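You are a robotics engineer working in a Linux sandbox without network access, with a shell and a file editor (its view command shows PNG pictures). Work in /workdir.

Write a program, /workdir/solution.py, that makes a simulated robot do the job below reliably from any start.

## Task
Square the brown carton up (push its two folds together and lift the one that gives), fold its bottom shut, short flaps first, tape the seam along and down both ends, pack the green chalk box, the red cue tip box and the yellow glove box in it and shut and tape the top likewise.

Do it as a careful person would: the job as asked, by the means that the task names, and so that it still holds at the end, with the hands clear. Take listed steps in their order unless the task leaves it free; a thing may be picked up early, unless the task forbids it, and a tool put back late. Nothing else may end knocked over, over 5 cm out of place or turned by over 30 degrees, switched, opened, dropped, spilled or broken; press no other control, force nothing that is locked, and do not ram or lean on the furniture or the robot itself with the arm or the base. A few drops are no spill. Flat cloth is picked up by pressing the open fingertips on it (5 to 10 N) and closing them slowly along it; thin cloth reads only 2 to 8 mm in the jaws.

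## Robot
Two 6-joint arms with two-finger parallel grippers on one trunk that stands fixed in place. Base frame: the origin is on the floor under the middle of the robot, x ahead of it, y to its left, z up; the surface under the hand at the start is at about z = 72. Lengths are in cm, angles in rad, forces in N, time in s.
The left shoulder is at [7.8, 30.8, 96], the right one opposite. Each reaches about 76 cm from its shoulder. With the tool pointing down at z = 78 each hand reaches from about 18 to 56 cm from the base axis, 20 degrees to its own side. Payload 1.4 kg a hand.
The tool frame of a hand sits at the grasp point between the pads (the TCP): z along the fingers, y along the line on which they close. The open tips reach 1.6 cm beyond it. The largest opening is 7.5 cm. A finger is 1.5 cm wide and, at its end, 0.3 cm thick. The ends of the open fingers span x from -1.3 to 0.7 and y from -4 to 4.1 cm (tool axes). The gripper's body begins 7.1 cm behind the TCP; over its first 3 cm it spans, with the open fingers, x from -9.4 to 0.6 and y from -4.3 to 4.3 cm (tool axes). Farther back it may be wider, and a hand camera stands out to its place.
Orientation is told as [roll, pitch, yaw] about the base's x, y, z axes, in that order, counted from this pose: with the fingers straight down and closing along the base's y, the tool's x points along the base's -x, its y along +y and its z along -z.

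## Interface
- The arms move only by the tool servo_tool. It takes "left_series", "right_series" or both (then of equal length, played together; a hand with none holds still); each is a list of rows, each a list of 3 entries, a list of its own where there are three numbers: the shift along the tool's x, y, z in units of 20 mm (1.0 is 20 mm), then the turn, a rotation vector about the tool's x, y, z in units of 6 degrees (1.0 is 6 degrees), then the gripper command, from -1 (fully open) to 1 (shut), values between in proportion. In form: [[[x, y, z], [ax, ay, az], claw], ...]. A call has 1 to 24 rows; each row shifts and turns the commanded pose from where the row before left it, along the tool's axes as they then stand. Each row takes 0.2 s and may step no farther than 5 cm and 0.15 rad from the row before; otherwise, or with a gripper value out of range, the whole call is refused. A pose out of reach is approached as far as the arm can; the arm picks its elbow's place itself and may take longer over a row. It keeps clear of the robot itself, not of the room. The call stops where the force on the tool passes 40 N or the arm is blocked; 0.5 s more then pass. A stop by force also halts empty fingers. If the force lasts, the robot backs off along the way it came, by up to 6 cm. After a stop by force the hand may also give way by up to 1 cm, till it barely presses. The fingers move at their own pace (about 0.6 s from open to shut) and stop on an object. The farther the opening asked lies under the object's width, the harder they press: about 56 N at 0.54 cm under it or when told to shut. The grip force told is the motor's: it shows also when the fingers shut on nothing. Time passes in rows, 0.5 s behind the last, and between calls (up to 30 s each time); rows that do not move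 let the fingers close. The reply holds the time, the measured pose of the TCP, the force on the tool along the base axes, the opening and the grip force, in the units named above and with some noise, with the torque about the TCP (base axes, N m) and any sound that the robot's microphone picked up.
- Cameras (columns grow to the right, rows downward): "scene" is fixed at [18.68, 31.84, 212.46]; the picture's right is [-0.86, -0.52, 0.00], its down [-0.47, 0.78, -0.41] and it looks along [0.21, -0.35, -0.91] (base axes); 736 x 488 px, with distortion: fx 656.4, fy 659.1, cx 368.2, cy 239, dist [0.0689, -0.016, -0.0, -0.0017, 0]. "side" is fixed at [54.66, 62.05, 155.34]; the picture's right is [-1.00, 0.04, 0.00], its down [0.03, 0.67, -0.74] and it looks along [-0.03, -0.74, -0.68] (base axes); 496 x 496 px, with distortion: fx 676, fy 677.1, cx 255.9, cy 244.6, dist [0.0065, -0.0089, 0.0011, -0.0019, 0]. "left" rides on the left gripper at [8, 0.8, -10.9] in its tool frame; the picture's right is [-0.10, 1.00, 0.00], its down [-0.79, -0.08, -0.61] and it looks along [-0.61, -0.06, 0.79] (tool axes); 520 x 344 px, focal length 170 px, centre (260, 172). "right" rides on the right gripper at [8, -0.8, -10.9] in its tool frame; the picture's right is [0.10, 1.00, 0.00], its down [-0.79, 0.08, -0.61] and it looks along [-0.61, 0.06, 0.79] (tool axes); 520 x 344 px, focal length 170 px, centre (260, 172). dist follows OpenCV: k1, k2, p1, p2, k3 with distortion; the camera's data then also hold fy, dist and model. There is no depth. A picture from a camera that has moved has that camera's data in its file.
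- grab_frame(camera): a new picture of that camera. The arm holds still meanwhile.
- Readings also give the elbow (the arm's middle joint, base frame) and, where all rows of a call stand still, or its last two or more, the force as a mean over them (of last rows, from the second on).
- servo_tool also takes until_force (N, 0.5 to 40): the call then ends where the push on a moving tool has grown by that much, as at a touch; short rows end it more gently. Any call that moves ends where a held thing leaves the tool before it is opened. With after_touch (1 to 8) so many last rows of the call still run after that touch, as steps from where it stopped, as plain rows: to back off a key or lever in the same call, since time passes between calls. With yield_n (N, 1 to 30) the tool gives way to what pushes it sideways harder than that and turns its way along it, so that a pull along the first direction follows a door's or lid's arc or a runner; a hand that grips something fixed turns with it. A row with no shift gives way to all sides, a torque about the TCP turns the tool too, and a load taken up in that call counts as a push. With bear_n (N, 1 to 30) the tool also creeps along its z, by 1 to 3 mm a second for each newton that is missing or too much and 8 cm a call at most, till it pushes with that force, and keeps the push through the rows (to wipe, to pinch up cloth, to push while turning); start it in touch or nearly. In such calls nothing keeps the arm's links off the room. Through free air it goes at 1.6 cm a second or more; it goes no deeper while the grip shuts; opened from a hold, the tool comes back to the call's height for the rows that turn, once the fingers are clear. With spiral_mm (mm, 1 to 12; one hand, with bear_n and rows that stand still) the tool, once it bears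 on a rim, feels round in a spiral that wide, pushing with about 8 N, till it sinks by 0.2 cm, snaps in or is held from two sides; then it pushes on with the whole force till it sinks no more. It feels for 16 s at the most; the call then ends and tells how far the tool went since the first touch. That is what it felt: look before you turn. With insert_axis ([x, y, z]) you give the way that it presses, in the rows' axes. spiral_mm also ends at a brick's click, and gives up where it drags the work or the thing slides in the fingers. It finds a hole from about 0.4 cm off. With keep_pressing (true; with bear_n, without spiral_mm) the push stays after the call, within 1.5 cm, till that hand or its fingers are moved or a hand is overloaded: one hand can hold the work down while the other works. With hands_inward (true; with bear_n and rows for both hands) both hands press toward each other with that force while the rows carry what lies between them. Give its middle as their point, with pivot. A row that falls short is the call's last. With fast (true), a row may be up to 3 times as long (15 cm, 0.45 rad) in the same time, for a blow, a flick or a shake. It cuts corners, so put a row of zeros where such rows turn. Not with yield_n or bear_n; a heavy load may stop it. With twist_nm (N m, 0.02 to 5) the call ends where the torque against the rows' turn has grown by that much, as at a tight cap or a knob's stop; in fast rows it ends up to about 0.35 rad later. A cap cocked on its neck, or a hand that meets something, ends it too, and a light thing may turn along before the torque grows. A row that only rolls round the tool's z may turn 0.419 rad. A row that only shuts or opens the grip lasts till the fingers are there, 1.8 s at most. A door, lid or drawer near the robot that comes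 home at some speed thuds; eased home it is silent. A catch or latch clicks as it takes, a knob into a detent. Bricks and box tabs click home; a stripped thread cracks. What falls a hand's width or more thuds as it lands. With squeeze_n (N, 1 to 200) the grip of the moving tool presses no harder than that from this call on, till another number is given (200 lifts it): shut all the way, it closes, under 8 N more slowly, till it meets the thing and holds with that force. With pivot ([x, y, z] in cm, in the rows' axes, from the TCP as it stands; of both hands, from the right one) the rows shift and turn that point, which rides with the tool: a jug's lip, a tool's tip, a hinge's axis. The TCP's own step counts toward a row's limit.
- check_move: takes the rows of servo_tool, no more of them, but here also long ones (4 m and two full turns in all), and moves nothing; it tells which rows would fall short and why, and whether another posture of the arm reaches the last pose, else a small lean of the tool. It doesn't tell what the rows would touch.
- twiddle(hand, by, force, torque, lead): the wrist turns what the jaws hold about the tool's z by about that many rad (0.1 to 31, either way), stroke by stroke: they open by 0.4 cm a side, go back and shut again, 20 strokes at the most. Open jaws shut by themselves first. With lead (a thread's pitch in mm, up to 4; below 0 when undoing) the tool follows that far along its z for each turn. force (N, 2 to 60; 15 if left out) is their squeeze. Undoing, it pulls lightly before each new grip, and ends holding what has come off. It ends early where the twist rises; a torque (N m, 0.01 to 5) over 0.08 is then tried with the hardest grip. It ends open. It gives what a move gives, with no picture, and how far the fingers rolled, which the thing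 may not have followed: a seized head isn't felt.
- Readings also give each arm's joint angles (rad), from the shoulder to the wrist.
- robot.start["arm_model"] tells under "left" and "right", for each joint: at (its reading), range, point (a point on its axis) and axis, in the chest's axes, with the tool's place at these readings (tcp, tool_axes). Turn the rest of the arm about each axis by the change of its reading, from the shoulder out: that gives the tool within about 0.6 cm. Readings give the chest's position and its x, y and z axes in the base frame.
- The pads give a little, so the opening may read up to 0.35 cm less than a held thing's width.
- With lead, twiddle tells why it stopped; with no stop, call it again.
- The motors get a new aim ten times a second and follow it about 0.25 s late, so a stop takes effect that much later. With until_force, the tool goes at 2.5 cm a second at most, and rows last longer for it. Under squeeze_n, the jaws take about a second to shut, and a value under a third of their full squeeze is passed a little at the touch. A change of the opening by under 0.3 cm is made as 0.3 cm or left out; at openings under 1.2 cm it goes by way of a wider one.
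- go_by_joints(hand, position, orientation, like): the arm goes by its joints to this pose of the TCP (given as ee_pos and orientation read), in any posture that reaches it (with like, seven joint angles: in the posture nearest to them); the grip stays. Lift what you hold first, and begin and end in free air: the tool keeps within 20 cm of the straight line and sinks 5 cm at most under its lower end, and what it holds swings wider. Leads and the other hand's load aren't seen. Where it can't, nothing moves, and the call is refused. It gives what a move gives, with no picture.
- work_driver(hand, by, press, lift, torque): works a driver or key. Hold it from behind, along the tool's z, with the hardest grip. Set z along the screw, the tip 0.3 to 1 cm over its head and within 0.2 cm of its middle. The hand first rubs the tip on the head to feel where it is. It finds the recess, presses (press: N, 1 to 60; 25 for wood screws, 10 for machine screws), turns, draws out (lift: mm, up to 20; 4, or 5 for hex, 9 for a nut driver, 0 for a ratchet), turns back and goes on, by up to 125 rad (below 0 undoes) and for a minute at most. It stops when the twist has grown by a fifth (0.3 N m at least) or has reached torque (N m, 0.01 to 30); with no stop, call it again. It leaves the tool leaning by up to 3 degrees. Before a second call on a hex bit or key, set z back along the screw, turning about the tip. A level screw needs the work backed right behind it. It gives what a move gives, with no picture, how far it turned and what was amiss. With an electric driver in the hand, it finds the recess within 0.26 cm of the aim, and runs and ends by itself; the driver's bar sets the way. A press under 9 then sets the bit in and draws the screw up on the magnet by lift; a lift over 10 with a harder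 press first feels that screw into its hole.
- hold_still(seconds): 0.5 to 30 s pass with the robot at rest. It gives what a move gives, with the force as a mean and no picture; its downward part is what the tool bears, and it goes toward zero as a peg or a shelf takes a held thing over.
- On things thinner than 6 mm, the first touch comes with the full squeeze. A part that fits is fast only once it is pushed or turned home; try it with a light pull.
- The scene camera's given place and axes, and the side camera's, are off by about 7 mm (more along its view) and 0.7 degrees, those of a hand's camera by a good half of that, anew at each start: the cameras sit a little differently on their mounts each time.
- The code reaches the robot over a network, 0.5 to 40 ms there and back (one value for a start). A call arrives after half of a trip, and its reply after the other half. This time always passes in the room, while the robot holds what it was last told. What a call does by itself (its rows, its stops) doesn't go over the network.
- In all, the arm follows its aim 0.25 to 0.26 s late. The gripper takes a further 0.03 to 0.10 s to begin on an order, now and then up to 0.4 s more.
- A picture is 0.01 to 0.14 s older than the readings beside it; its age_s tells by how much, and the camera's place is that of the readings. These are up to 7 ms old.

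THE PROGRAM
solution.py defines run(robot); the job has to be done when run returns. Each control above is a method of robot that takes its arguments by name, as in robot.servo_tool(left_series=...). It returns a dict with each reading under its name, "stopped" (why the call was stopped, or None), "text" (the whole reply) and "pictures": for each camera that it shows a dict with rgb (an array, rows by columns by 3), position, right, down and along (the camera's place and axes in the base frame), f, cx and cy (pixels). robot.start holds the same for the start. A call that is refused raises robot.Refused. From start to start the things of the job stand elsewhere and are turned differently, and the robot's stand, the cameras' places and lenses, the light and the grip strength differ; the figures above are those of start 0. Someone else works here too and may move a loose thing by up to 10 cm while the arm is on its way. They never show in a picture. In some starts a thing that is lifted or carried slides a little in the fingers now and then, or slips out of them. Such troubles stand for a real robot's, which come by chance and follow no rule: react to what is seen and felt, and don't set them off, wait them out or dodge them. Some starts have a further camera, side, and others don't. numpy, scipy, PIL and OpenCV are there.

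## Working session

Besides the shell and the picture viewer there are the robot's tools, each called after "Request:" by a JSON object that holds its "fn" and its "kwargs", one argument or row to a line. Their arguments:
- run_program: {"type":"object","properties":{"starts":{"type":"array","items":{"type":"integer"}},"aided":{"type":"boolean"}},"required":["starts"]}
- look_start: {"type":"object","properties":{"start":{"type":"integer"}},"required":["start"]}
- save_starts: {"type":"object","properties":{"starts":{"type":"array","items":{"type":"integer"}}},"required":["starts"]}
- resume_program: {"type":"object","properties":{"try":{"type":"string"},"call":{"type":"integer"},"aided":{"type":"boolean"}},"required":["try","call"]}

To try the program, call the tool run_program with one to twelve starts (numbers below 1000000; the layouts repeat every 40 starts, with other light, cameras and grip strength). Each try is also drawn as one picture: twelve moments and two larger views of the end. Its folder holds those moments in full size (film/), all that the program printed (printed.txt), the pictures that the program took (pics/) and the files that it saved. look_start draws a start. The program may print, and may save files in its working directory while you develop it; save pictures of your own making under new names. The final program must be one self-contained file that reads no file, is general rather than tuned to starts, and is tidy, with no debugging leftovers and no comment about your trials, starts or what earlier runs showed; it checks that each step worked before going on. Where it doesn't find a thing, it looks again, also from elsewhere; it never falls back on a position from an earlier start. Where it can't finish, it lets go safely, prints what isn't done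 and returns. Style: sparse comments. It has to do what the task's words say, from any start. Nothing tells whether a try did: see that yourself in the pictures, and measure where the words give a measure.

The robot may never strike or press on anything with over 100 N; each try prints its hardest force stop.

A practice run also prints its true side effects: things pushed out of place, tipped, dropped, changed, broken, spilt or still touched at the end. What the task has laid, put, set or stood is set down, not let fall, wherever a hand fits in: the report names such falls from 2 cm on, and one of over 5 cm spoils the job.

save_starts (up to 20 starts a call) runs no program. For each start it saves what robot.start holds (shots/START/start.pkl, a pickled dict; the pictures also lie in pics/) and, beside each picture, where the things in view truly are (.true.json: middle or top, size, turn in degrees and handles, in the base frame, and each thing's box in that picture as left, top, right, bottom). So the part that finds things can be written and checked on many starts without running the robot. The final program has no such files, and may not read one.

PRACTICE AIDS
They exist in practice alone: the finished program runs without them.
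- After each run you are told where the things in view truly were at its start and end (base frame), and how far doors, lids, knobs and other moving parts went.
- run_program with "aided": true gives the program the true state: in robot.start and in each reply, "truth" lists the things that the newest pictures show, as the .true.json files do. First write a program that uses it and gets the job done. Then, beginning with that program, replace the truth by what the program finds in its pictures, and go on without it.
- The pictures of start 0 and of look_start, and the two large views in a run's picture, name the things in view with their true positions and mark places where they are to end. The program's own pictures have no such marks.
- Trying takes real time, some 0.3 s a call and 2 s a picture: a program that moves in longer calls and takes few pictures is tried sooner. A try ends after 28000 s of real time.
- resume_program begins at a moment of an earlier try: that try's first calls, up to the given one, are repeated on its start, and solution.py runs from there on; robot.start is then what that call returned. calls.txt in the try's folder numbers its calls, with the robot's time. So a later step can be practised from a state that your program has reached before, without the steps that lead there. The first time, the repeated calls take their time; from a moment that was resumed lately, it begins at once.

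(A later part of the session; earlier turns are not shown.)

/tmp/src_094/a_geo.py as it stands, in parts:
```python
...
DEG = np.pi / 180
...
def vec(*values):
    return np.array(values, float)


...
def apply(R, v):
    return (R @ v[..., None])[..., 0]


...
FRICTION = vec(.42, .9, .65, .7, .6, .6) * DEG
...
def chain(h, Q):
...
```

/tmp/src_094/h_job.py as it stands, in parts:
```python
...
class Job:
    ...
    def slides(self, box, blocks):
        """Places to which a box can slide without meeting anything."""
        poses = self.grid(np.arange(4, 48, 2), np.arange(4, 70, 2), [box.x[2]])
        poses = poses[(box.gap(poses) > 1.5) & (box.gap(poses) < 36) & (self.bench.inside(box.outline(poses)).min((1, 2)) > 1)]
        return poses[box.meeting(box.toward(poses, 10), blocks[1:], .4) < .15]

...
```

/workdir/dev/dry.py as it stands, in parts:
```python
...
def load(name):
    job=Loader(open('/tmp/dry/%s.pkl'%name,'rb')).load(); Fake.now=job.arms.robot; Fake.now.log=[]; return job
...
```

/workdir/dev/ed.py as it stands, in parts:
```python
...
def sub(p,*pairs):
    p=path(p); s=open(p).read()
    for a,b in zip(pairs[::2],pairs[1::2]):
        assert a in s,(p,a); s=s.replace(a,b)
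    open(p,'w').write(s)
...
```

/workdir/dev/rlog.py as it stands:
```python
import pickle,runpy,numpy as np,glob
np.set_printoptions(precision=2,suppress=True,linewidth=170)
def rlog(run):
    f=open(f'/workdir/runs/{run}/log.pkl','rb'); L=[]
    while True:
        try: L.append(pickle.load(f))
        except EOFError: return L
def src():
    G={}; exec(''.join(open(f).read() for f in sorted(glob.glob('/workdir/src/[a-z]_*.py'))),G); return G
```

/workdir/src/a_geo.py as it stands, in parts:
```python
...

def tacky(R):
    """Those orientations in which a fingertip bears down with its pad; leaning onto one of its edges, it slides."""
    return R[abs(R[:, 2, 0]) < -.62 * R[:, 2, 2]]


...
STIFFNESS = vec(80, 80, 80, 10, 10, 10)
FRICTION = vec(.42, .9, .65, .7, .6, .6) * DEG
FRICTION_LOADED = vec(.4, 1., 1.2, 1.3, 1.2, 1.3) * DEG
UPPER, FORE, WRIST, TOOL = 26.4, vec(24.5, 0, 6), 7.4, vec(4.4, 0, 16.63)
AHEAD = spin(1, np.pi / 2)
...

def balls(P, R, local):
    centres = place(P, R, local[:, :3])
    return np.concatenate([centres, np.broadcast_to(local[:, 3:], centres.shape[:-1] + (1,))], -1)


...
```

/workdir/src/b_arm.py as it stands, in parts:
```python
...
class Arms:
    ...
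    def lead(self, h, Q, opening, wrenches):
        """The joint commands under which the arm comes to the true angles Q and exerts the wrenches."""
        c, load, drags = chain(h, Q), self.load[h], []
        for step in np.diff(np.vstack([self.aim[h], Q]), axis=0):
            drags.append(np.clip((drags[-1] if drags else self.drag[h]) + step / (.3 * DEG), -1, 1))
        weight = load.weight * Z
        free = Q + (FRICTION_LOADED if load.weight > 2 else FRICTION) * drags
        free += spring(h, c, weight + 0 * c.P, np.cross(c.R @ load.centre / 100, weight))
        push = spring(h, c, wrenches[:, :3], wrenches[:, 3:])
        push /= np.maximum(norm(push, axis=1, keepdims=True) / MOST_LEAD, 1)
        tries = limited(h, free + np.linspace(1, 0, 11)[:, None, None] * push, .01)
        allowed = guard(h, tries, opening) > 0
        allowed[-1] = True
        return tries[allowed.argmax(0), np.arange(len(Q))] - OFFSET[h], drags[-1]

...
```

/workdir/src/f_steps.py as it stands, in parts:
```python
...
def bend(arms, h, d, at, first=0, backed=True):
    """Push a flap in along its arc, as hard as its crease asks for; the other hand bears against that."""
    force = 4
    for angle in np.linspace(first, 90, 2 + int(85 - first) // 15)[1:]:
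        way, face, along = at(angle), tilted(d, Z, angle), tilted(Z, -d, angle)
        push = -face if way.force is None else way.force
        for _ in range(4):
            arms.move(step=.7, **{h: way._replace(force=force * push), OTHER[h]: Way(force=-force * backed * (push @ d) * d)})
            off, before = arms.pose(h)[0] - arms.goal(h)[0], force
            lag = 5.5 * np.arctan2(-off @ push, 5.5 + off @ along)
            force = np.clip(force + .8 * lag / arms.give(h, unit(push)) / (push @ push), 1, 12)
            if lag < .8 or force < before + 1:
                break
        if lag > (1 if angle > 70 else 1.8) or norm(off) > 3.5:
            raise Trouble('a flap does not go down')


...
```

```bash
cd /workdir && cat dev/dry.py dev/tail.py dev/all.sh dev/mk.sh dev/ed.py; sed -n 1,200p src/d_fit.py | grep -n "def \|^class " 
```

```text
"""dry.py starts...: the job on a kinematic robot; perception returns what the steps expect"""
import sys,time,traceback,os; sys.path.insert(0,'/workdir/dev')
os.environ['OMP_NUM_THREADS']=os.environ['OPENBLAS_NUM_THREADS']='1'
from rlog import src
import util,numpy as np,pickle
G=src(); globals().update(G)
class Fake:
    class Refused(Exception): pass
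    def __init__(s,n):
        st,s.T=util.load(n); s.start=st; s.t=0; s.calls=0; s.warn={}; s.tag=''; s.sq={h:0 for h in HANDS}
        s.q={h:np.delete(st[h+'_joint angles'],2) for h in HANDS}; s.c={h:chain(h,s.q[h])[:2] for h in HANDS}; s.o={h:7.5 for h in HANDS}
    def read(s):
        r=dict(t=round(s.t,1),stopped=None,text='')
        for h in HANDS:
            a=s.job.arms; r.update({h+'_joint angles':np.insert(s.q[h],2,0),h+'_opening':s.o[h]})
        return r
    def servo_tool(s,left_series=None,right_series=None,**k):
        S={h:v for h,v in (('left',left_series),('right',right_series)) if v}; s.calls+=1
        for i in range(len(next(iter(S.values())))):
            for h,v in S.items():
                d,a,c=map(np.array,v[i]); p,R=s.c[h]
                assert norm(d)*2<5 and norm(a)*6*DEG<.15,('row too long',h,i,d,a)
                s.c[h]=(p+R@d*2,R@Rotation.from_rotvec(a*6*DEG).as_matrix()); s.o[h]=float((1-c)*3.75); s.q[h],m=joints(h,*s.c[h])
                s.sq[h]=k.get('squeeze_n',s.sq[h] if s.o[h]==0 else 0)
                if s.o[h]==0 and s.sq[h] in (15,200): s.o[h]=5 if s.sq[h]==15 else 2
                for n,x in (('limit',10*m+.1),('guard',guard(h,s.q[h],s.o[h])+.5)):
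                    if x<0: key=s.tag+' '+h[0]+n; s.warn[key]=min(s.warn.get(key,0),round(float(x),1))
            x=apart(*[hull(chain(h,s.q[h])) for h in HANDS]); s.t+=.2
            if x<-1 and os.environ.get('TB'): print(round(x,1),[(f.name,f.lineno) for f in traceback.extract_stack()[-6:-1]],s.q)
            if x<.3: key=s.tag+' arms'; s.warn[key]=min(s.warn.get(key,9),round(float(x),1))
        s.t+=.5; return s.read()
    def hold_still(s,seconds): s.t+=seconds; return s.read()
class Stuck(Exception): pass
def say(*a):
    if os.environ.get('TB'): traceback.print_exc(limit=-3)
    r=Fake.now; r.log.append('!'+str(a[-1])[-14:].replace(' ','_'))
    if sum(x[0]=='!' for x in r.log)==1: save(r.job,'%d_first'%r.n)
    if sum(x==r.log[-1] for x in r.log[-7:])>=3: raise Stuck(a[-1])
G['print']=say
class Saver(pickle.Pickler):
    def persistent_id(s,o):
        if isinstance(o,type) and (G.get(o.__name__) is o and o.__module__ in('builtins',Job.__module__) and o.__name__ not in dir(__builtins__) or o is Fake): return o.__name__
class Loader(pickle.Unpickler):
    def persistent_load(s,k): return globals()[k]
def save(job,name):
    os.makedirs('/tmp/dry',exist_ok=True)
    with open('/tmp/dry/%s.pkl'%name,'wb') as f: Saver(f).dump(job)
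def load(name):
    job=Loader(open('/tmp/dry/%s.pkl'%name,'rb')).load(); Fake.now=job.arms.robot; Fake.now.log=[]; return job
Arms.angles=lambda s,h: s.aim[h] if h in s.aim else np.delete(s.read[h+'_joint angles'],2)
Arms.reset=lambda s,h,f=Arms.reset:(f(s,h),s.unsure.update({h:False}))
edges=pickle.load(open('/workdir/dev/edges.pkl','rb')); edges[38]=vec(48,34,72),heading(-45)
def survey(b):
    r=b.arms.robot; T=r.T; c,e,t=util.flat(T); b.carton.x=vec(*c[:2],bearing(e),2); g=T['red tape gun']
    b.gun.x=vec(*(vec(*g['centre'])+spin(2,g['yaw']*DEG)@[3.75,.85,0])[:2],g['yaw'])
    for box in b.boxes: o=[v for k,v in T.items() if k.startswith(box.paint) and k.endswith('box')][0]; box.x=vec(*o['centre'][:2],o['yaw'])
    for h in HANDS: b.arms.glide(**{h:[TOUR[h][-1]]})
    b.corner,away=edges[r.n]; L=T.get('carton leaflet'); tent=[]
    L=L or dict(yaw=-135,centre=b.corner+57*away+38*np.cross(away,Z))
    if L:
        w=heading(L['yaw']+90); al=np.cross(Z,w); mid=vec(*L['centre'][:2],TABLE)-9.64*w; slope=13.25*Z+4.82*w; back=4*unit(np.cross(slope,al)); back*=np.sign(back@w)
        tent=[block(mid+slope+back,22*al,slope,back),block(mid+15*w+13.25*Z,22*al,5*w,13.25*Z)]
    b.furnish(away,tent); b.loose=[b.carton,b.gun,*b.boxes]; b.fence()
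Bench.survey=survey
def glance(b,thing,*a): b.arms.robot.pics+=3; return 0
Bench.glance=glance; Bench.tape_seen=lambda b:np.ones(6)
def perform(job,thing,planner,f=Job.perform):
    def p():
        plan=planner(); r=job.arms.robot; name=plan.act.__qualname__.split('.')[0]; name='packing' if name=='picking' and job.bench.carton.__dict__.get('upright') else name; r.tag=name
        r.log.append('%s%s:%.1f'%(name[:5] if 'fold' not in name[:4] else name[8:13],thing.name[0] if isinstance(thing,Box) else '',plan.room)); return plan
    return f(job,thing,p)
Job.perform=perform
def one(n,upto=99,first=0):
    if first: job=load('%d_%d'%(n,first)); r=Fake.now
    else: r=Fake.now=Fake(n); r.n=n; r.log=[]; r.pics=0; job=r.job=Job(r); r.start=None
    t=time.time(); ok='ok'
    for i,(name,step) in list(enumerate(job.steps()))[first:upto]:
        r.tag=name; save(job,'%d_%d'%(n,i))
        try: step()
        except (Trouble,Stuck) as e: ok='FAIL %d %s: %s'%(i,name,e); break
        except Exception: ok='CRASH '+name+traceback.format_exc()[-600:]; break
    save(job,'%d_%s'%(n,min(upto,13) if ok=='ok' else 'fail'))
    print(n,ok,'t%.0f pics%d cpu%.0f'%(r.t,r.pics,time.time()-t),' '.join(r.log)[-200:] if ok!='ok' or os.environ.get('V') else ' '.join(x for x in r.log if x[0]=='!' or float(x.split(':')[1])<0),r.warn or '',flush=True); return job
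if __name__=='__main__':
    for n in sys.argv[1:]: one(int(n),int(os.environ.get('UPTO',99)),int(os.environ.get('FROM',0)))


# ================================================================ dev tail: trace, truth comparison, checkpoints
import pickle,time,os,glob,traceback
np.set_printoptions(precision=1,suppress=True,linewidth=200)
GL=globals()
def fm(x): return '['+' '.join('%.1f'%v for v in np.ravel(x))+']'
class Logged:
    def __init__(s,r):
        s.r=r; s.start=r.start; s.Refused=r.Refused; s.n=0; s.t=r.start.get('t',0); s.f=open('log.pkl','wb'); s.tr=open('trace.txt','w'); s.T={}; s.see(r.start); s.shots=[]
    def say(s,*a): print('%4d %5.0f'%(s.n,s.t),*a,file=s.tr,flush=True)
    def see(s,r):
        t=r.get('truth') or []
        for o in (t['things'] if isinstance(t,dict) else t): s.T[o['name']]=dict(o,call=s.n)
    def dump(s,*a): pickle.dump(a,s.f); s.f.flush()
    def __getattr__(s,name):
        def call(**k):
            r=getattr(s.r,name)(**k); s.n+=1; s.see(r); s.t=r.get('t',s.t)
            s.dump(s.n,name,k,{a:b for a,b in r.items() if a not in('pictures','truth','text')})
            odd=[(key,v) for key,v in r.items() if 'out of reach' in key or key in('stopped','heard') and v]
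            if odd: s.say('     !',str(odd)[:260])
            return r
        return call
def true_x(thing,T):
    if isinstance(thing,Box):
        o=[v for k,v in T.items() if k.startswith(thing.paint) and k.endswith('box') and k.split()[1] in('chalk','cue','glove')][0]
        return vec(*o['centre'][:2],thing.x[2]+wrap(o['yaw']-thing.x[2],180)),'z%.1f tilt%d'%(o['centre'][2]-72,o['tilt']),o['call']
    if isinstance(thing,Gun):
        g=T['red tape gun']; return vec(*(vec(*g['centre'])+spin(2,g['yaw']*DEG)@[3.75,.85,0])[:2],g['yaw']),'z%.1f tilt%d'%(g['centre'][2]-72,g['tilt']),g['call']
    f,b=T['brown carton'],T['brown carton back wall']; now=180-b['now']
    if isinstance(thing,Lying): return vec(*f['centre'][:2],f['yaw'],now),'tilt%d'%f['tilt'],min(f['call'],b['call'])
    m=(vec(*f['centre'])+b['centre'])/2; phi=thing.x[2]+wrap(f['yaw']-thing.x[2],180); w=vec(*f['centre'])-b['centre']; w*=np.sign(w@heading(phi-90)); a=[np.nan]*4
    for k,o in T.items():
        if k.endswith(('top' if thing.upright else 'bottom')+' flap'):
            d=vec(*o['pivot'])-m
            a[(0 if d@heading(phi)>0 else 1) if k.split()[2] in('left','right') else (2 if d@heading(phi-90)>0 else 3)]=o['now']
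    return vec(*m[:2],phi,wrap(bearing(w)-phi+90),*a),'z%.1f tilt%d'%(m[2]-72,f['tilt']),min(f['call'],b['call'])
def versus(L,thing):
    try: x,more,call=true_x(thing,L.T); return 'err %s %s%s'%(fm(thing.x-x),more,' (old %d)'%call if call<L.n-3 else '')
    except Exception as e: return ''
class Saver(pickle.Pickler):
    def persistent_id(s,o):
        if isinstance(o,type) and GL.get(o.__name__) is o and o.__module__==Job.__module__: return o.__name__
        if isinstance(o,Logged): return 'robot'
class Loader(pickle.Unpickler):
    def persistent_load(s,k): return s.robot if k=='robot' else GL[k]
def instrument(L,job):
    def wrapm(cls,name,f): old=getattr(cls,name); setattr(cls,name,lambda *a,**k:f(old,*a,**k))
    def shoot(old,e,cam):
        v=old(e,cam); v.n=L.n; L.dump(L.n,'view',dict(v.__dict__,rgb=cv2.imencode('.png',v.rgb)[1]),None); return v
    wrapm(Eyes,'shoot',shoot)
    def play(old,a,*x,**k):
        try: return old(a,*x,**k)
        finally: L.dump(L.n,'state',{h:(a.aim[h],a.sent[h],a.drag[h],a.wrench[h],a.angles(h),a.load[h].weight) for h in x[0]},None)
    wrapm(Arms,'play',play)
    fits=[]; oldfit=GL['fit']
    def newfit(*a,**k): r=oldfit(*a,**k); fits.append(r); return r
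    GL['fit']=newfit
    def glance(old,b,thing,*a,**k):
        fits.clear(); before=thing.x.copy(); t=time.process_time(); r=old(b,thing,*a,**k)
        L.say('  see',thing.name,'None' if r is None else 'off%.1f'%r,fm(thing.x),versus(L,thing),*('f%.2f/%.1f'%(f.fill,f.seen) for f in (fits if len(fits)<3 else [fits[0],fits[-1]])),'cpu%.1f'%(time.process_time()-t))
        L.dump(L.n,'glance',dict(cls=type(thing).__name__,d=dict(thing.__dict__),before=before,args=a,blocks=b.blocks(thing),white=b.white,T=L.T,OFFSET=dict(OFFSET),SHIFT=dict(SHIFT)),r); return r
    wrapm(Bench,'glance',glance)
    def find(old,b,thing,*a):
        fits.clear(); r=old(b,thing,*a); L.say('  find',thing.name,fm(thing.x),versus(L,thing),'f%.2f/%.1f'%fits[-1][1:3] if fits else ''); return r
    wrapm(Bench,'find',find)
    def perform(old,j,thing,planner):
        def p():
            t=time.process_time(); plan=planner(); name=plan.act.__qualname__.split('.')[0]; L.say(' plan',name,*plan.ready,'room%.1f cpu%.1f'%(plan.room,time.process_time()-t))
            def act(arms): L.say(' ACT',name); r=plan.act(arms); L.say(' done',name); return r
            act.__qualname__=name; return plan._replace(act=act)
        return old(j,thing,p)
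    wrapm(Job,'perform',perform)
    def until(old,j,done,act,*a,**k):
        def act2():
            L.mark()
            try: return act()
            except Trouble as e: L.say(' TROUBLE',e,'@',' < '.join('%s:%d'%(f.name,f.lineno) for f in traceback.extract_tb(e.__traceback__)[::-1] if f.name not in('<lambda>','act2'))[:150]); raise
        return old(j,done,act2,*a,**k)
    wrapm(Job,'until',until)
    def mark():
        with open('ck%04d.pkl'%L.n,'wb') as f: Saver(f).dump(dict(job=job,step=L.step,n=L.n,t=L.t,T=L.T,OFFSET=dict(OFFSET),SHIFT=dict(SHIFT)))
    L.mark=mark
def run(robot):
    L=Logged(robot); L.step=0
    if robot.start.get('t',0)>1:
        def same(f):
            u=Loader(open(f,'rb')); u.robot=L; d=u.load(); return d if abs(d['t']-robot.start['t'])<.3 else None
        d=next(filter(None,map(same,sorted(glob.glob('/workdir/runs/%s_start%s/ck*.pkl'%(RESUME,os.getcwd().split('start')[-1]))))))
        job=d['job']; L.step=d['step']; L.n=d['n']; L.T={**d['T'],**L.T}; OFFSET.update(d['OFFSET']); SHIFT.update(d['SHIFT'])
    else: job=Job(L)
    instrument(L,job); steps=job.steps(); GL['L']=L
    for i,(name,step) in list(enumerate(steps))[L.step:UPTO]:
        L.step=i; L.say('STEP',i,name); L.mark()
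        try: step()
        except Trouble as e:
            L.say('STOPPED',e); print('STOPPED',name,':',str(e)[:150],'t%.0f'%L.t); job.arms.let_go(); return
        except Exception:
            L.say('CRASH',traceback.format_exc()); print('CRASH',name,traceback.format_exc()[-300:]); return
        if i==0: L.say('  corner',fm(job.bench.corner),fm([bearing(job.bench.inward[0])]),'offsets',*(fm(OFFSET[h]/DEG) for h in HANDS),'fixed',len(job.bench.fixed))
    L.step+=1; L.mark(); L.say('END'); print('END t%.0f'%L.t)
#!/bin/bash
# all.sh UPTO starts... : dry runs on both cpus
cd /workdir; export UPTO=$1; shift; printf '%s\n' "$@" | xargs -P2 -n1 dev/py dev/dry.py 2>&1 | sort -n
#!/bin/bash
# mk.sh [UPTO] [RESUME run] : build solution.py with the dev tail
cd /workdir; echo -e "\nUPTO=${1:-99}; RESUME='${2:-}'" > /tmp/cfg.py; python3 dev/build.py dev/tail.py /tmp/cfg.py "${@:3}"; python3 -m py_compile solution.py
def path(p): return '/workdir/'+p if '.' in p else '/workdir/src/'+p+'.py'
def sub(p,*pairs):
    p=path(p); s=open(p).read()
    for a,b in zip(pairs[::2],pairs[1::2]):
        assert a in s,(p,a); s=s.replace(a,b)
    open(p,'w').write(s)
def between(p,a,b,new):
    p=path(p); s=open(p).read(); i=s.index(a); j=s.index(b,i) if b else len(s); open(p,'w').write(s[:i]+new+s[j:])
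10:class Sight:
13:    def __init__(self, view, white):
35:    def depth(self, blocks):
44:    def shown(self, hidden):
47:    def shows(self, point, radius):
54:    def likeness(self, paint):
66:    def map(self, paint, blocks=(), far=1e3):
75:def heat(sights, paint, height, blocks=()):
85:def peak(votes, size):
92:def fit(sights, shape, guess, spread, blocks=(), rounds=22, count=50):
104:    def cover(corners, votes):
130:def posed(x, points):
136:def faces(middle, size):
141:def disc(middle, radius):
150:def table_corner(sights):
156:    def loss(x):
164:def leaflet(points):
```

```bash
cd /workdir && sed -n 10,135p src/d_fit.py; cat dev/an.py | head -60
```

```text
class Sight:
    """What the pixels of a view speak for: from -1 (against) to 1 (for), and 0 where something is in the way."""

    def __init__(self, view, white):
        self.view, self.maps, hulls = view, {}, []
        for h, (angles, width, held) in view.arms.items():
            c = chain(h, angles + OFFSET[h])
            body = skin(c, width, held)
            hulls += ([body[norm(body[:, :3] - view.C, axis=1) > 6] + [0, 0, 0, .25], links(c)] if h == view.camera
                      else [body + [0, 0, 0, .6], hull(c)])
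        hulls, blocks = np.vstack(hulls), [grown(b, .4) for b in TRUNK]
        rows, columns = view.rgb.shape[:2]
        pixels = np.stack(np.meshgrid(np.arange(1.5, columns, 4), np.arange(1.5, rows, 4)), -1)
        self.rays = (view.rays(pixels.reshape(-1, 2)) @ view.A.T).reshape(*pixels.shape[:2], 3)
        away = hulls[:, :3] - view.C
        far = norm(away, axis=1)
        wide = np.sqrt(np.maximum(1 - ((hulls[:, 3] + .015 * far) / far) ** 2, 0))
        self.hidden = (self.rays @ unit(away[wide > 0]).T > wide[wide > 0]).any(-1) | (self.depth(blocks) < np.inf)
        r, g, b = np.moveaxis(cv2.GaussianBlur(view.rgb.astype(np.float32), (0, 0), .6) / np.float32(unit(white) * 3 ** .5), -1, 0)
        self.level = (r + g + b) / 3
        self.hue, self.strength = np.arctan2(r - g, g - b) / DEG, np.hypot(r - g, g - b) / (self.level + 10)
        middle = self.depth([block(vec(36, -5, TABLE), 18 * X, 28 * Y, .1 * Z)]) < np.inf
        plain = self.level[self.shown(self.hidden | ~middle) & (self.strength < .08)]
        self.level /= np.percentile(plain, 75) if len(plain) > 200 else white.mean()

    def depth(self, blocks):
        found = np.full(self.rays.shape[:2], np.inf)
        for b in blocks:
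            dual = np.linalg.inv(b[1:])
            start, pace = (self.view.C - b[0]) @ dual, self.rays @ dual + 1e-9
            enter, leave = ((-np.sign(pace) - start) / pace).max(-1), ((np.sign(pace) - start) / pace).min(-1)
            found = np.where(np.maximum(enter, 0) < leave, np.minimum(found, enter), found)
        return found

    def shown(self, hidden):
        return cv2.resize(np.float32(hidden), self.level.shape[::-1]) < .3

    def shows(self, point, radius):
        """How well the surroundings of a point are seen."""
        spots = np.int32(self.view.project(point + radius * heading(np.arange(0, 360, 30))) // 4)
        within = ((spots >= 0) & (spots < self.hidden.shape[::-1])).all(1)
        free = ~self.hidden[spots[within, 1], spots[within, 0]]
        return free.sum() * self.view.f[0] / (norm(point - self.view.C) + 20) * (self.view.A[:, 2] @ (point - self.view.C) > 0)

    def likeness(self, paint):
        if paint == 'table':
            return np.minimum(2 - self.strength / .07, (self.level - .52) / .1)
        if paint == 'dark':
            return (.5 - self.level) / .12
        if paint == 'roll':
            return np.max([self.likeness('tape'), self.likeness('red'), np.minimum(self.likeness('brown'), 0)], 0)
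        hue, tolerance, half = PAINTS[paint]
        value = np.minimum(2 * self.strength / half - 2, (tolerance - abs(self.hue - hue)) / 3)
        label = np.minimum(np.maximum(self.level - 1.1, .4 - self.level) / .1 - 1, 0)
        return np.where(self.strength < .2, np.maximum(value, label), value) if paint in BOXES else value

    def map(self, paint, blocks=(), far=1e3):
        """Blocks nearer than `far` hide what is sought; those behind it may look like it, and so count less."""
        if paint not in self.maps:
            self.maps[paint] = np.clip(self.likeness(paint), -1, 1).astype(np.float32)
        depth = self.depth(blocks)
        votes = self.maps[paint] * self.shown(self.hidden | (depth < far))
        return np.where(self.shown(depth < np.inf), votes, np.minimum(votes, .3 * votes))


def heat(sights, paint, height, blocks=()):
    """The mean vote of the sights over the table's grid, at a height above it."""
    total, count = 0, .5
    for sight in sights:
        where = np.float32(sight.view.project(GRID + height * Z))
        vote = cv2.remap(sight.map(paint, blocks), where, None, cv2.INTER_LINEAR)
        total, count = total + vote, count + (vote != 0)
    return np.float32(total / count)


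def peak(votes, size):
    return GRID[np.unravel_index(cv2.blur(votes, (size, size)).argmax(), votes.shape)]


Fit = namedtuple('Fit', 'x fill seen score')


def fit(sights, shape, guess, spread, blocks=(), rounds=22, count=50):
    """The numbers x for which shape(x), convex polygons by paint, best covers that paint in the sights.

    Also gives the balance of the votes inside the outline, and in how many views' worth it is seen."""
    rng, guess, spread = np.random.default_rng(0), vec(*guess), vec(*spread)
    first = shape(guess[None])
    middle, layers = np.mean([polygons[0].mean((0, 1)) for polygons in first.values()], 0), []
    for sight in sights:
        far = norm(middle - sight.view.C)
        if (middle - sight.view.C) @ sight.view.A[:, 2] > .4 * far:
            layers += [(sight.view, paint, sight.map(paint, blocks, far), far / sight.view.f[0]) for paint in first]

    def cover(corners, votes):
        low = np.clip(corners.min((0, 1)) // 16, 0, votes.shape[::-1])
        part = votes[low[1]:max(corners[..., 1].max() // 16 + 2, 0), low[0]:max(corners[..., 0].max() // 16 + 2, 0)]
        mask = np.zeros(part.shape, np.uint8)
        for polygon in np.int32(corners - 16 * low) if part.size else ():
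            cv2.fillConvexPoly(mask, polygon, 1, cv2.LINE_8, 4)
        return part[mask.view(bool)]

    mean, cov = guess, np.diag(spread ** 2)
    for k in range(rounds):
        tries = mean + rng.normal(size=(count * (3 if k < 2 else 1), len(mean))) @ np.linalg.cholesky(cov).T
        drawn, score = shape(tries), -.3 * (((tries - guess) / spread) ** 2).sum(1)
        for view, paint, votes, scale in layers:
            score += [cover(corners, votes).sum() * scale * .2 for corners in np.int32(16 * view.project(drawn[paint]))]
        best = tries[np.argsort(-score)[:count // 5]]
        step, mean = best - mean, best.mean(0)
        cov = .45 * cov + .55 * (.3 * step.T @ step / len(best) + .7 * np.cov(best.T)) + 1e-6 * np.diag(spread ** 2)
    drawn, total, shown, seen = shape(mean[None]), 0, 1e-6, 0
    for view, paint, votes, scale in layers:
        corners = view.project(drawn[paint][0])
        inside = cover(np.int32(16 * corners), votes)
        total, shown = total + np.sign(inside).sum() * scale, shown + np.count_nonzero(inside) * scale
        seen += np.count_nonzero(inside) / max(cv2.contourArea(cv2.convexHull(np.float32(corners.reshape(-1, 2)))), 1)
    return Fit(mean, total / shown, seen / len(first), score.max())


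def posed(x, points):
    """Points of a thing whose first three numbers are its x, y and turn."""
    R = spin(2, x[:, 2] * DEG)
    return np.c_[x[:, :2], np.full(len(x), TABLE)][:, None, None] + points @ np.swapaxes(R, 1, 2)[:, None]


import sys,os,pickle,glob,re; sys.path.insert(0,'/workdir/dev')
os.environ['OMP_NUM_THREADS']=os.environ['OPENBLAS_NUM_THREADS']='1'
from rlog import src,rlog
import numpy as np
GG=src(); globals().update(GG)
np.set_printoptions(precision=2,suppress=True,linewidth=190)
class Loader(pickle.Unpickler):
    def persistent_load(s,k): return None if k=='robot' else GG[k]
def ck(run,n):
    f=[f for f in sorted(glob.glob(f'/workdir/runs/{run}/ck*.pkl')) if int(f[-8:-4])<=n][-1]
    d=Loader(open(f,'rb')).load(); OFFSET.update(d['OFFSET']); SHIFT.update(d['SHIFT']); return d
def calls(run): return {e[0]:e for e in rlog(run) if e[1] not in('view','glance','state')}
def q(r,h): return np.delete(r[h+'_joint angles'],2)
def views(run,L=None):
    out={}
    for e in L or rlog(run):
        if e[1]=='view': v=View.__new__(View); v.__dict__.update(e[2]); v.rgb=cv2.imdecode(v.rgb,1); out[e[0]]=v
    return out
def moves(run,a,b,hands=HANDS,frame_=None):
    """tip positions after calls a..b in a frame (origin, axes)"""
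    ck(run,a); C=calls(run); o,A=frame_ or (0*Z,np.eye(3))
    for n in range(a,b+1):
        if n in C and 'left_joint angles' in C[n][3]:
            r=C[n][3]; s=''
            for h in hands: c=chain(h,q(r,h)+OFFSET[h]); s+=' %s tip%s F%s w%.1f'%(h[0],(c.P+c.R@TIP-o)@A,np.round(vec(*r[h+'_force'])@A),r[h+'_opening'])
            print(n,'%.0f'%r['t'],s)
    for h in hands: print(h,'z',c.R[:,2]@A if h==hands[-1] else chain(h,q(r,h)+OFFSET[h]).R[:,2]@A,'x',chain(h,q(r,h)+OFFSET[h]).R[:,0]@A)
def glances(run): return {e[0]:e[2] for e in rlog(run) if e[1]=='glance'}
def flatframe(run,n):
    f=glances(run)[n]['T']['brown carton']; return vec(*f['centre'][:2],72),spin(2,f['yaw']*DEG)
def survey(run):
    """bench and sights of the tour"""
    d=ck(run,max(n for n in [int(f[-8:-4]) for f in glob.glob(f'/workdir/runs/{run}/ck*.pkl')] if n<60)); b=d['job'].bench; V=list(views(run).values())[:23]
    for v in V: v.C,v.A=v.told; OFFSET0={h:OFFSET[h].copy() for h in HANDS}
    S={h:SHIFT[h].copy() for h in HANDS}
    for v in V:
        if v.camera in HANDS:
            h=v.camera; at,axes=b.eyes.mount[h]; C,A=v.told; v.told=C,A
        v.C,v.A=b.eyes.locate(v,b.eyes.fix[v.camera])
    return d,b,[Sight(v,b.white[v.camera]) for v in V]
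def draw(v,shape,x,col=(0,255,0),im=None,k=1):
    im=cv2.resize(v.rgb[...,::-1],None,fx=k,fy=k,interpolation=cv2.INTER_CUBIC) if im is None else im
    for paint,pol in shape(vec(*x)[None]).items(): cv2.polylines(im,np.int32((v.project(pol[0])+.5)*k*16-8),True,col,1,cv2.LINE_AA,4)
    return im
def crop(im,v,p,r,k=1,size=300):
    c=(v.project(p)+.5)*k; r=r*v.f[0]/norm(p-v.C)*k; M=np.float32([[size/2/r,0,size/2-c[0]*size/2/r],[0,size/2/r,size/2-c[1]*size/2/r]]); return cv2.warpAffine(im,M,(size,size),flags=cv2.INTER_CUBIC)
def sheet(ims,cols,name='a'):
    ims=list(ims)+[0*ims[0]]*(-len(ims)%cols); cv2.imwrite(f'/workdir/v/{name}.jpg',np.vstack([np.hstack(ims[i:i+cols]) for i in range(0,len(ims),cols)]))
def gun_x(T): g=T['red tape gun']; return vec(*(vec(*g['centre'])+spin(2,g['yaw']*DEG)@[3.75,.85,0])[:2],g['yaw'])
def acts(run,name):
    out=[]
    for l in open(f'/workdir/runs/{run}/trace.txt'):
        if ' ACT '+name in l: out.append([int(l.split()[0])])
        elif out and len(out[-1])==1 and (' done ' in l or 'TROUBLE' in l): out[-1]+=[int(l.split()[0]),l.strip()[11:50]]
    return out
def why(h,stages,cost=0,top=1):
    """per-stage margins of the best candidate"""
    o=RATE(h,stages,cost,top); n=max(len(s.P) if s.P.ndim>1 else 1 for s in stages); i=o.index[0]; out=[]
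    for s in stages:
        P,R=np.broadcast_to(s.P,(n,3))[i],np.broadcast_to(s.R,(n,3,3))[i]; Q,m=joints(h,P,R); c=chain(h,Q); L=Q+spring(h,c,s.force)
```

```bash
cd /workdir && cat > /tmp/e1.py <<'EOF'
from ed import *
sub('a_geo',"""FRICTION = vec(.42, .9, .65, .7, .6, .6) * DEG
FRICTION_LOADED = vec(.4, 1., 1.2, 1.3, 1.2, 1.3) * DEG
""","",
"""def balls(P, R, local):""",'''def lag(c, drags, weight):
    """How far friction lets the joints trail in the directions that they last moved in; it grows with what they bear."""
    moments = (c.P - 11 * c.R[..., 2] + .7 * c.bend)[..., None, :] + np.stack([c.elbow - 2.7 * c.shoulder, -1.7 * c.elbow], -2)
    friction = vec(.4, .38, .31, 1.08, 1, .87) + weight * vec(0, .04, 0, .06, 0, 0) + 0 * drags
    friction[..., 1:3] += abs(apply(moments, c.turret[..., 0])) * [.0138, .0163]
    return (friction * drags - vec(0, .17, .14, 0, 0, 0)) * DEG


def balls(P, R, local):''',
'''def tacky(R):
    """Those orientations in which a fingertip bears down with its pad; leaning onto one of its edges, it slides."""
    return R[abs(R[:, 2, 0]) < -.62 * R[:, 2, 2]]''',
'''def tacky(R, face=Z):
    """Those orientations in which a fingertip bears on a face with its pad; leaning onto one of its edges, it slides."""
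    return R[abs(R[..., 0] @ face) < -.62 * R[..., 2] @ face]''')
sub('b_arm',"free = Q + (FRICTION_LOADED if load.weight > 2 else FRICTION) * drags","free = Q + lag(c, np.array(drags), load.weight)")
sub('f_steps',"lag = 5.5 * np.arctan2","behind = 5.5 * np.arctan2",".8 * lag / arms.give",".8 * behind / arms.give","if lag < .8 or","if behind < .8 or","if lag > (1 if","if behind > (1 if")
EOF
dev/py /tmp/e1.py; grep -n "\blag\b" src/*.py; cat dev/fr.py | head -50; grep -n "FRICTION" -r src dev/*.py | head
```

```text
src/a_geo.py:229:def lag(c, drags, weight):
src/b_arm.py:64:        free = Q + lag(c, np.array(drags), load.weight)
src/f_steps.py:49:    """How hard a hand can push before its joints lag too far."""
"""fr.py runs: joint error (deg) at the end of free calls, by friction direction"""
from an import *
import sys
rows=[]
for k,run in enumerate(sys.argv[1:]):
    for e in rlog(run):
        if e[1]=='glance': OFFSET.update(e[2]['OFFSET'])
        if e[1]=='servo_tool': last=e
        if e[1]=='state' and not last[3]['stopped'] and not any('out of reach' in x for x in last[3]):
            for h,(aim,sent,drag,w,ang,wt) in e[2].items():
                if not w.any() and not wt: rows.append((k,h=='left',e[0],*aim,*drag,*((ang-aim)/DEG),*((q(last[3],h)-sent)/DEG)))
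A=np.array(rows); np.save('/tmp/fr.npy',A)
for k,run in enumerate(sys.argv[1:]):
    for l in (1,0):
        B=A[(A[:,0]==k)&(A[:,1]==l)]; s=''
        for j in range(4):
            up,dn=B[B[:,9+j]>.99,21+j],B[B[:,9+j]<-.99,21+j]; iq=lambda v:np.subtract(*np.percentile(v,[84,16]))/2
            s+=' | %.2f %.2f (%.2f)'%((np.median(dn)-np.median(up))/2,(np.median(dn)+np.median(up))/2,(iq(up)+iq(dn))/2)
        print(run[9:],'rl'[l],len(B),s)
```

```bash
cd /workdir && cat > /tmp/v1.py <<'EOF'
from an import *
A=np.load('/tmp/fr.npy'); print(A.shape)
for l,h in ((1,'left'),(0,'right')):
    B=A[A[:,1]==l]; Q=B[:,3:9]; D=B[:,9:15]; trail=-B[:,21:27]
    new=lag(chain(h,Q),D,0)/DEG; old=vec(.42,.9,.65,.7,.6,.6)*D
    full=abs(D)>.99
    for name,m in (('old',old),('new',new)):
        print(h,name,np.array([[np.median((trail-m)[full[:,j],j]),np.median(abs((trail-m)[full[:,j],j]))] for j in range(6)]).T.round(2).tolist())
EOF
dev/py /tmp/v1.py
```

```text
(2017, 27)
left old [[0.0, 0.08, -0.11, -0.02, -0.14, 0.01], [0.15, 0.49, 0.4, 0.57, 0.47, 0.37]]
left new [[0.01, -0.03, -0.0, -0.01, -0.21, 0.01], [0.15, 0.23, 0.31, 0.41, 0.34, 0.27]]
right old [[0.03, 0.06, -0.13, -0.1, -0.09, -0.02], [0.17, 0.34, 0.37, 0.55, 0.43, 0.37]]
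right new [[0.02, 0.05, 0.01, -0.02, -0.18, -0.04], [0.17, 0.24, 0.26, 0.36, 0.34, 0.32]]
```

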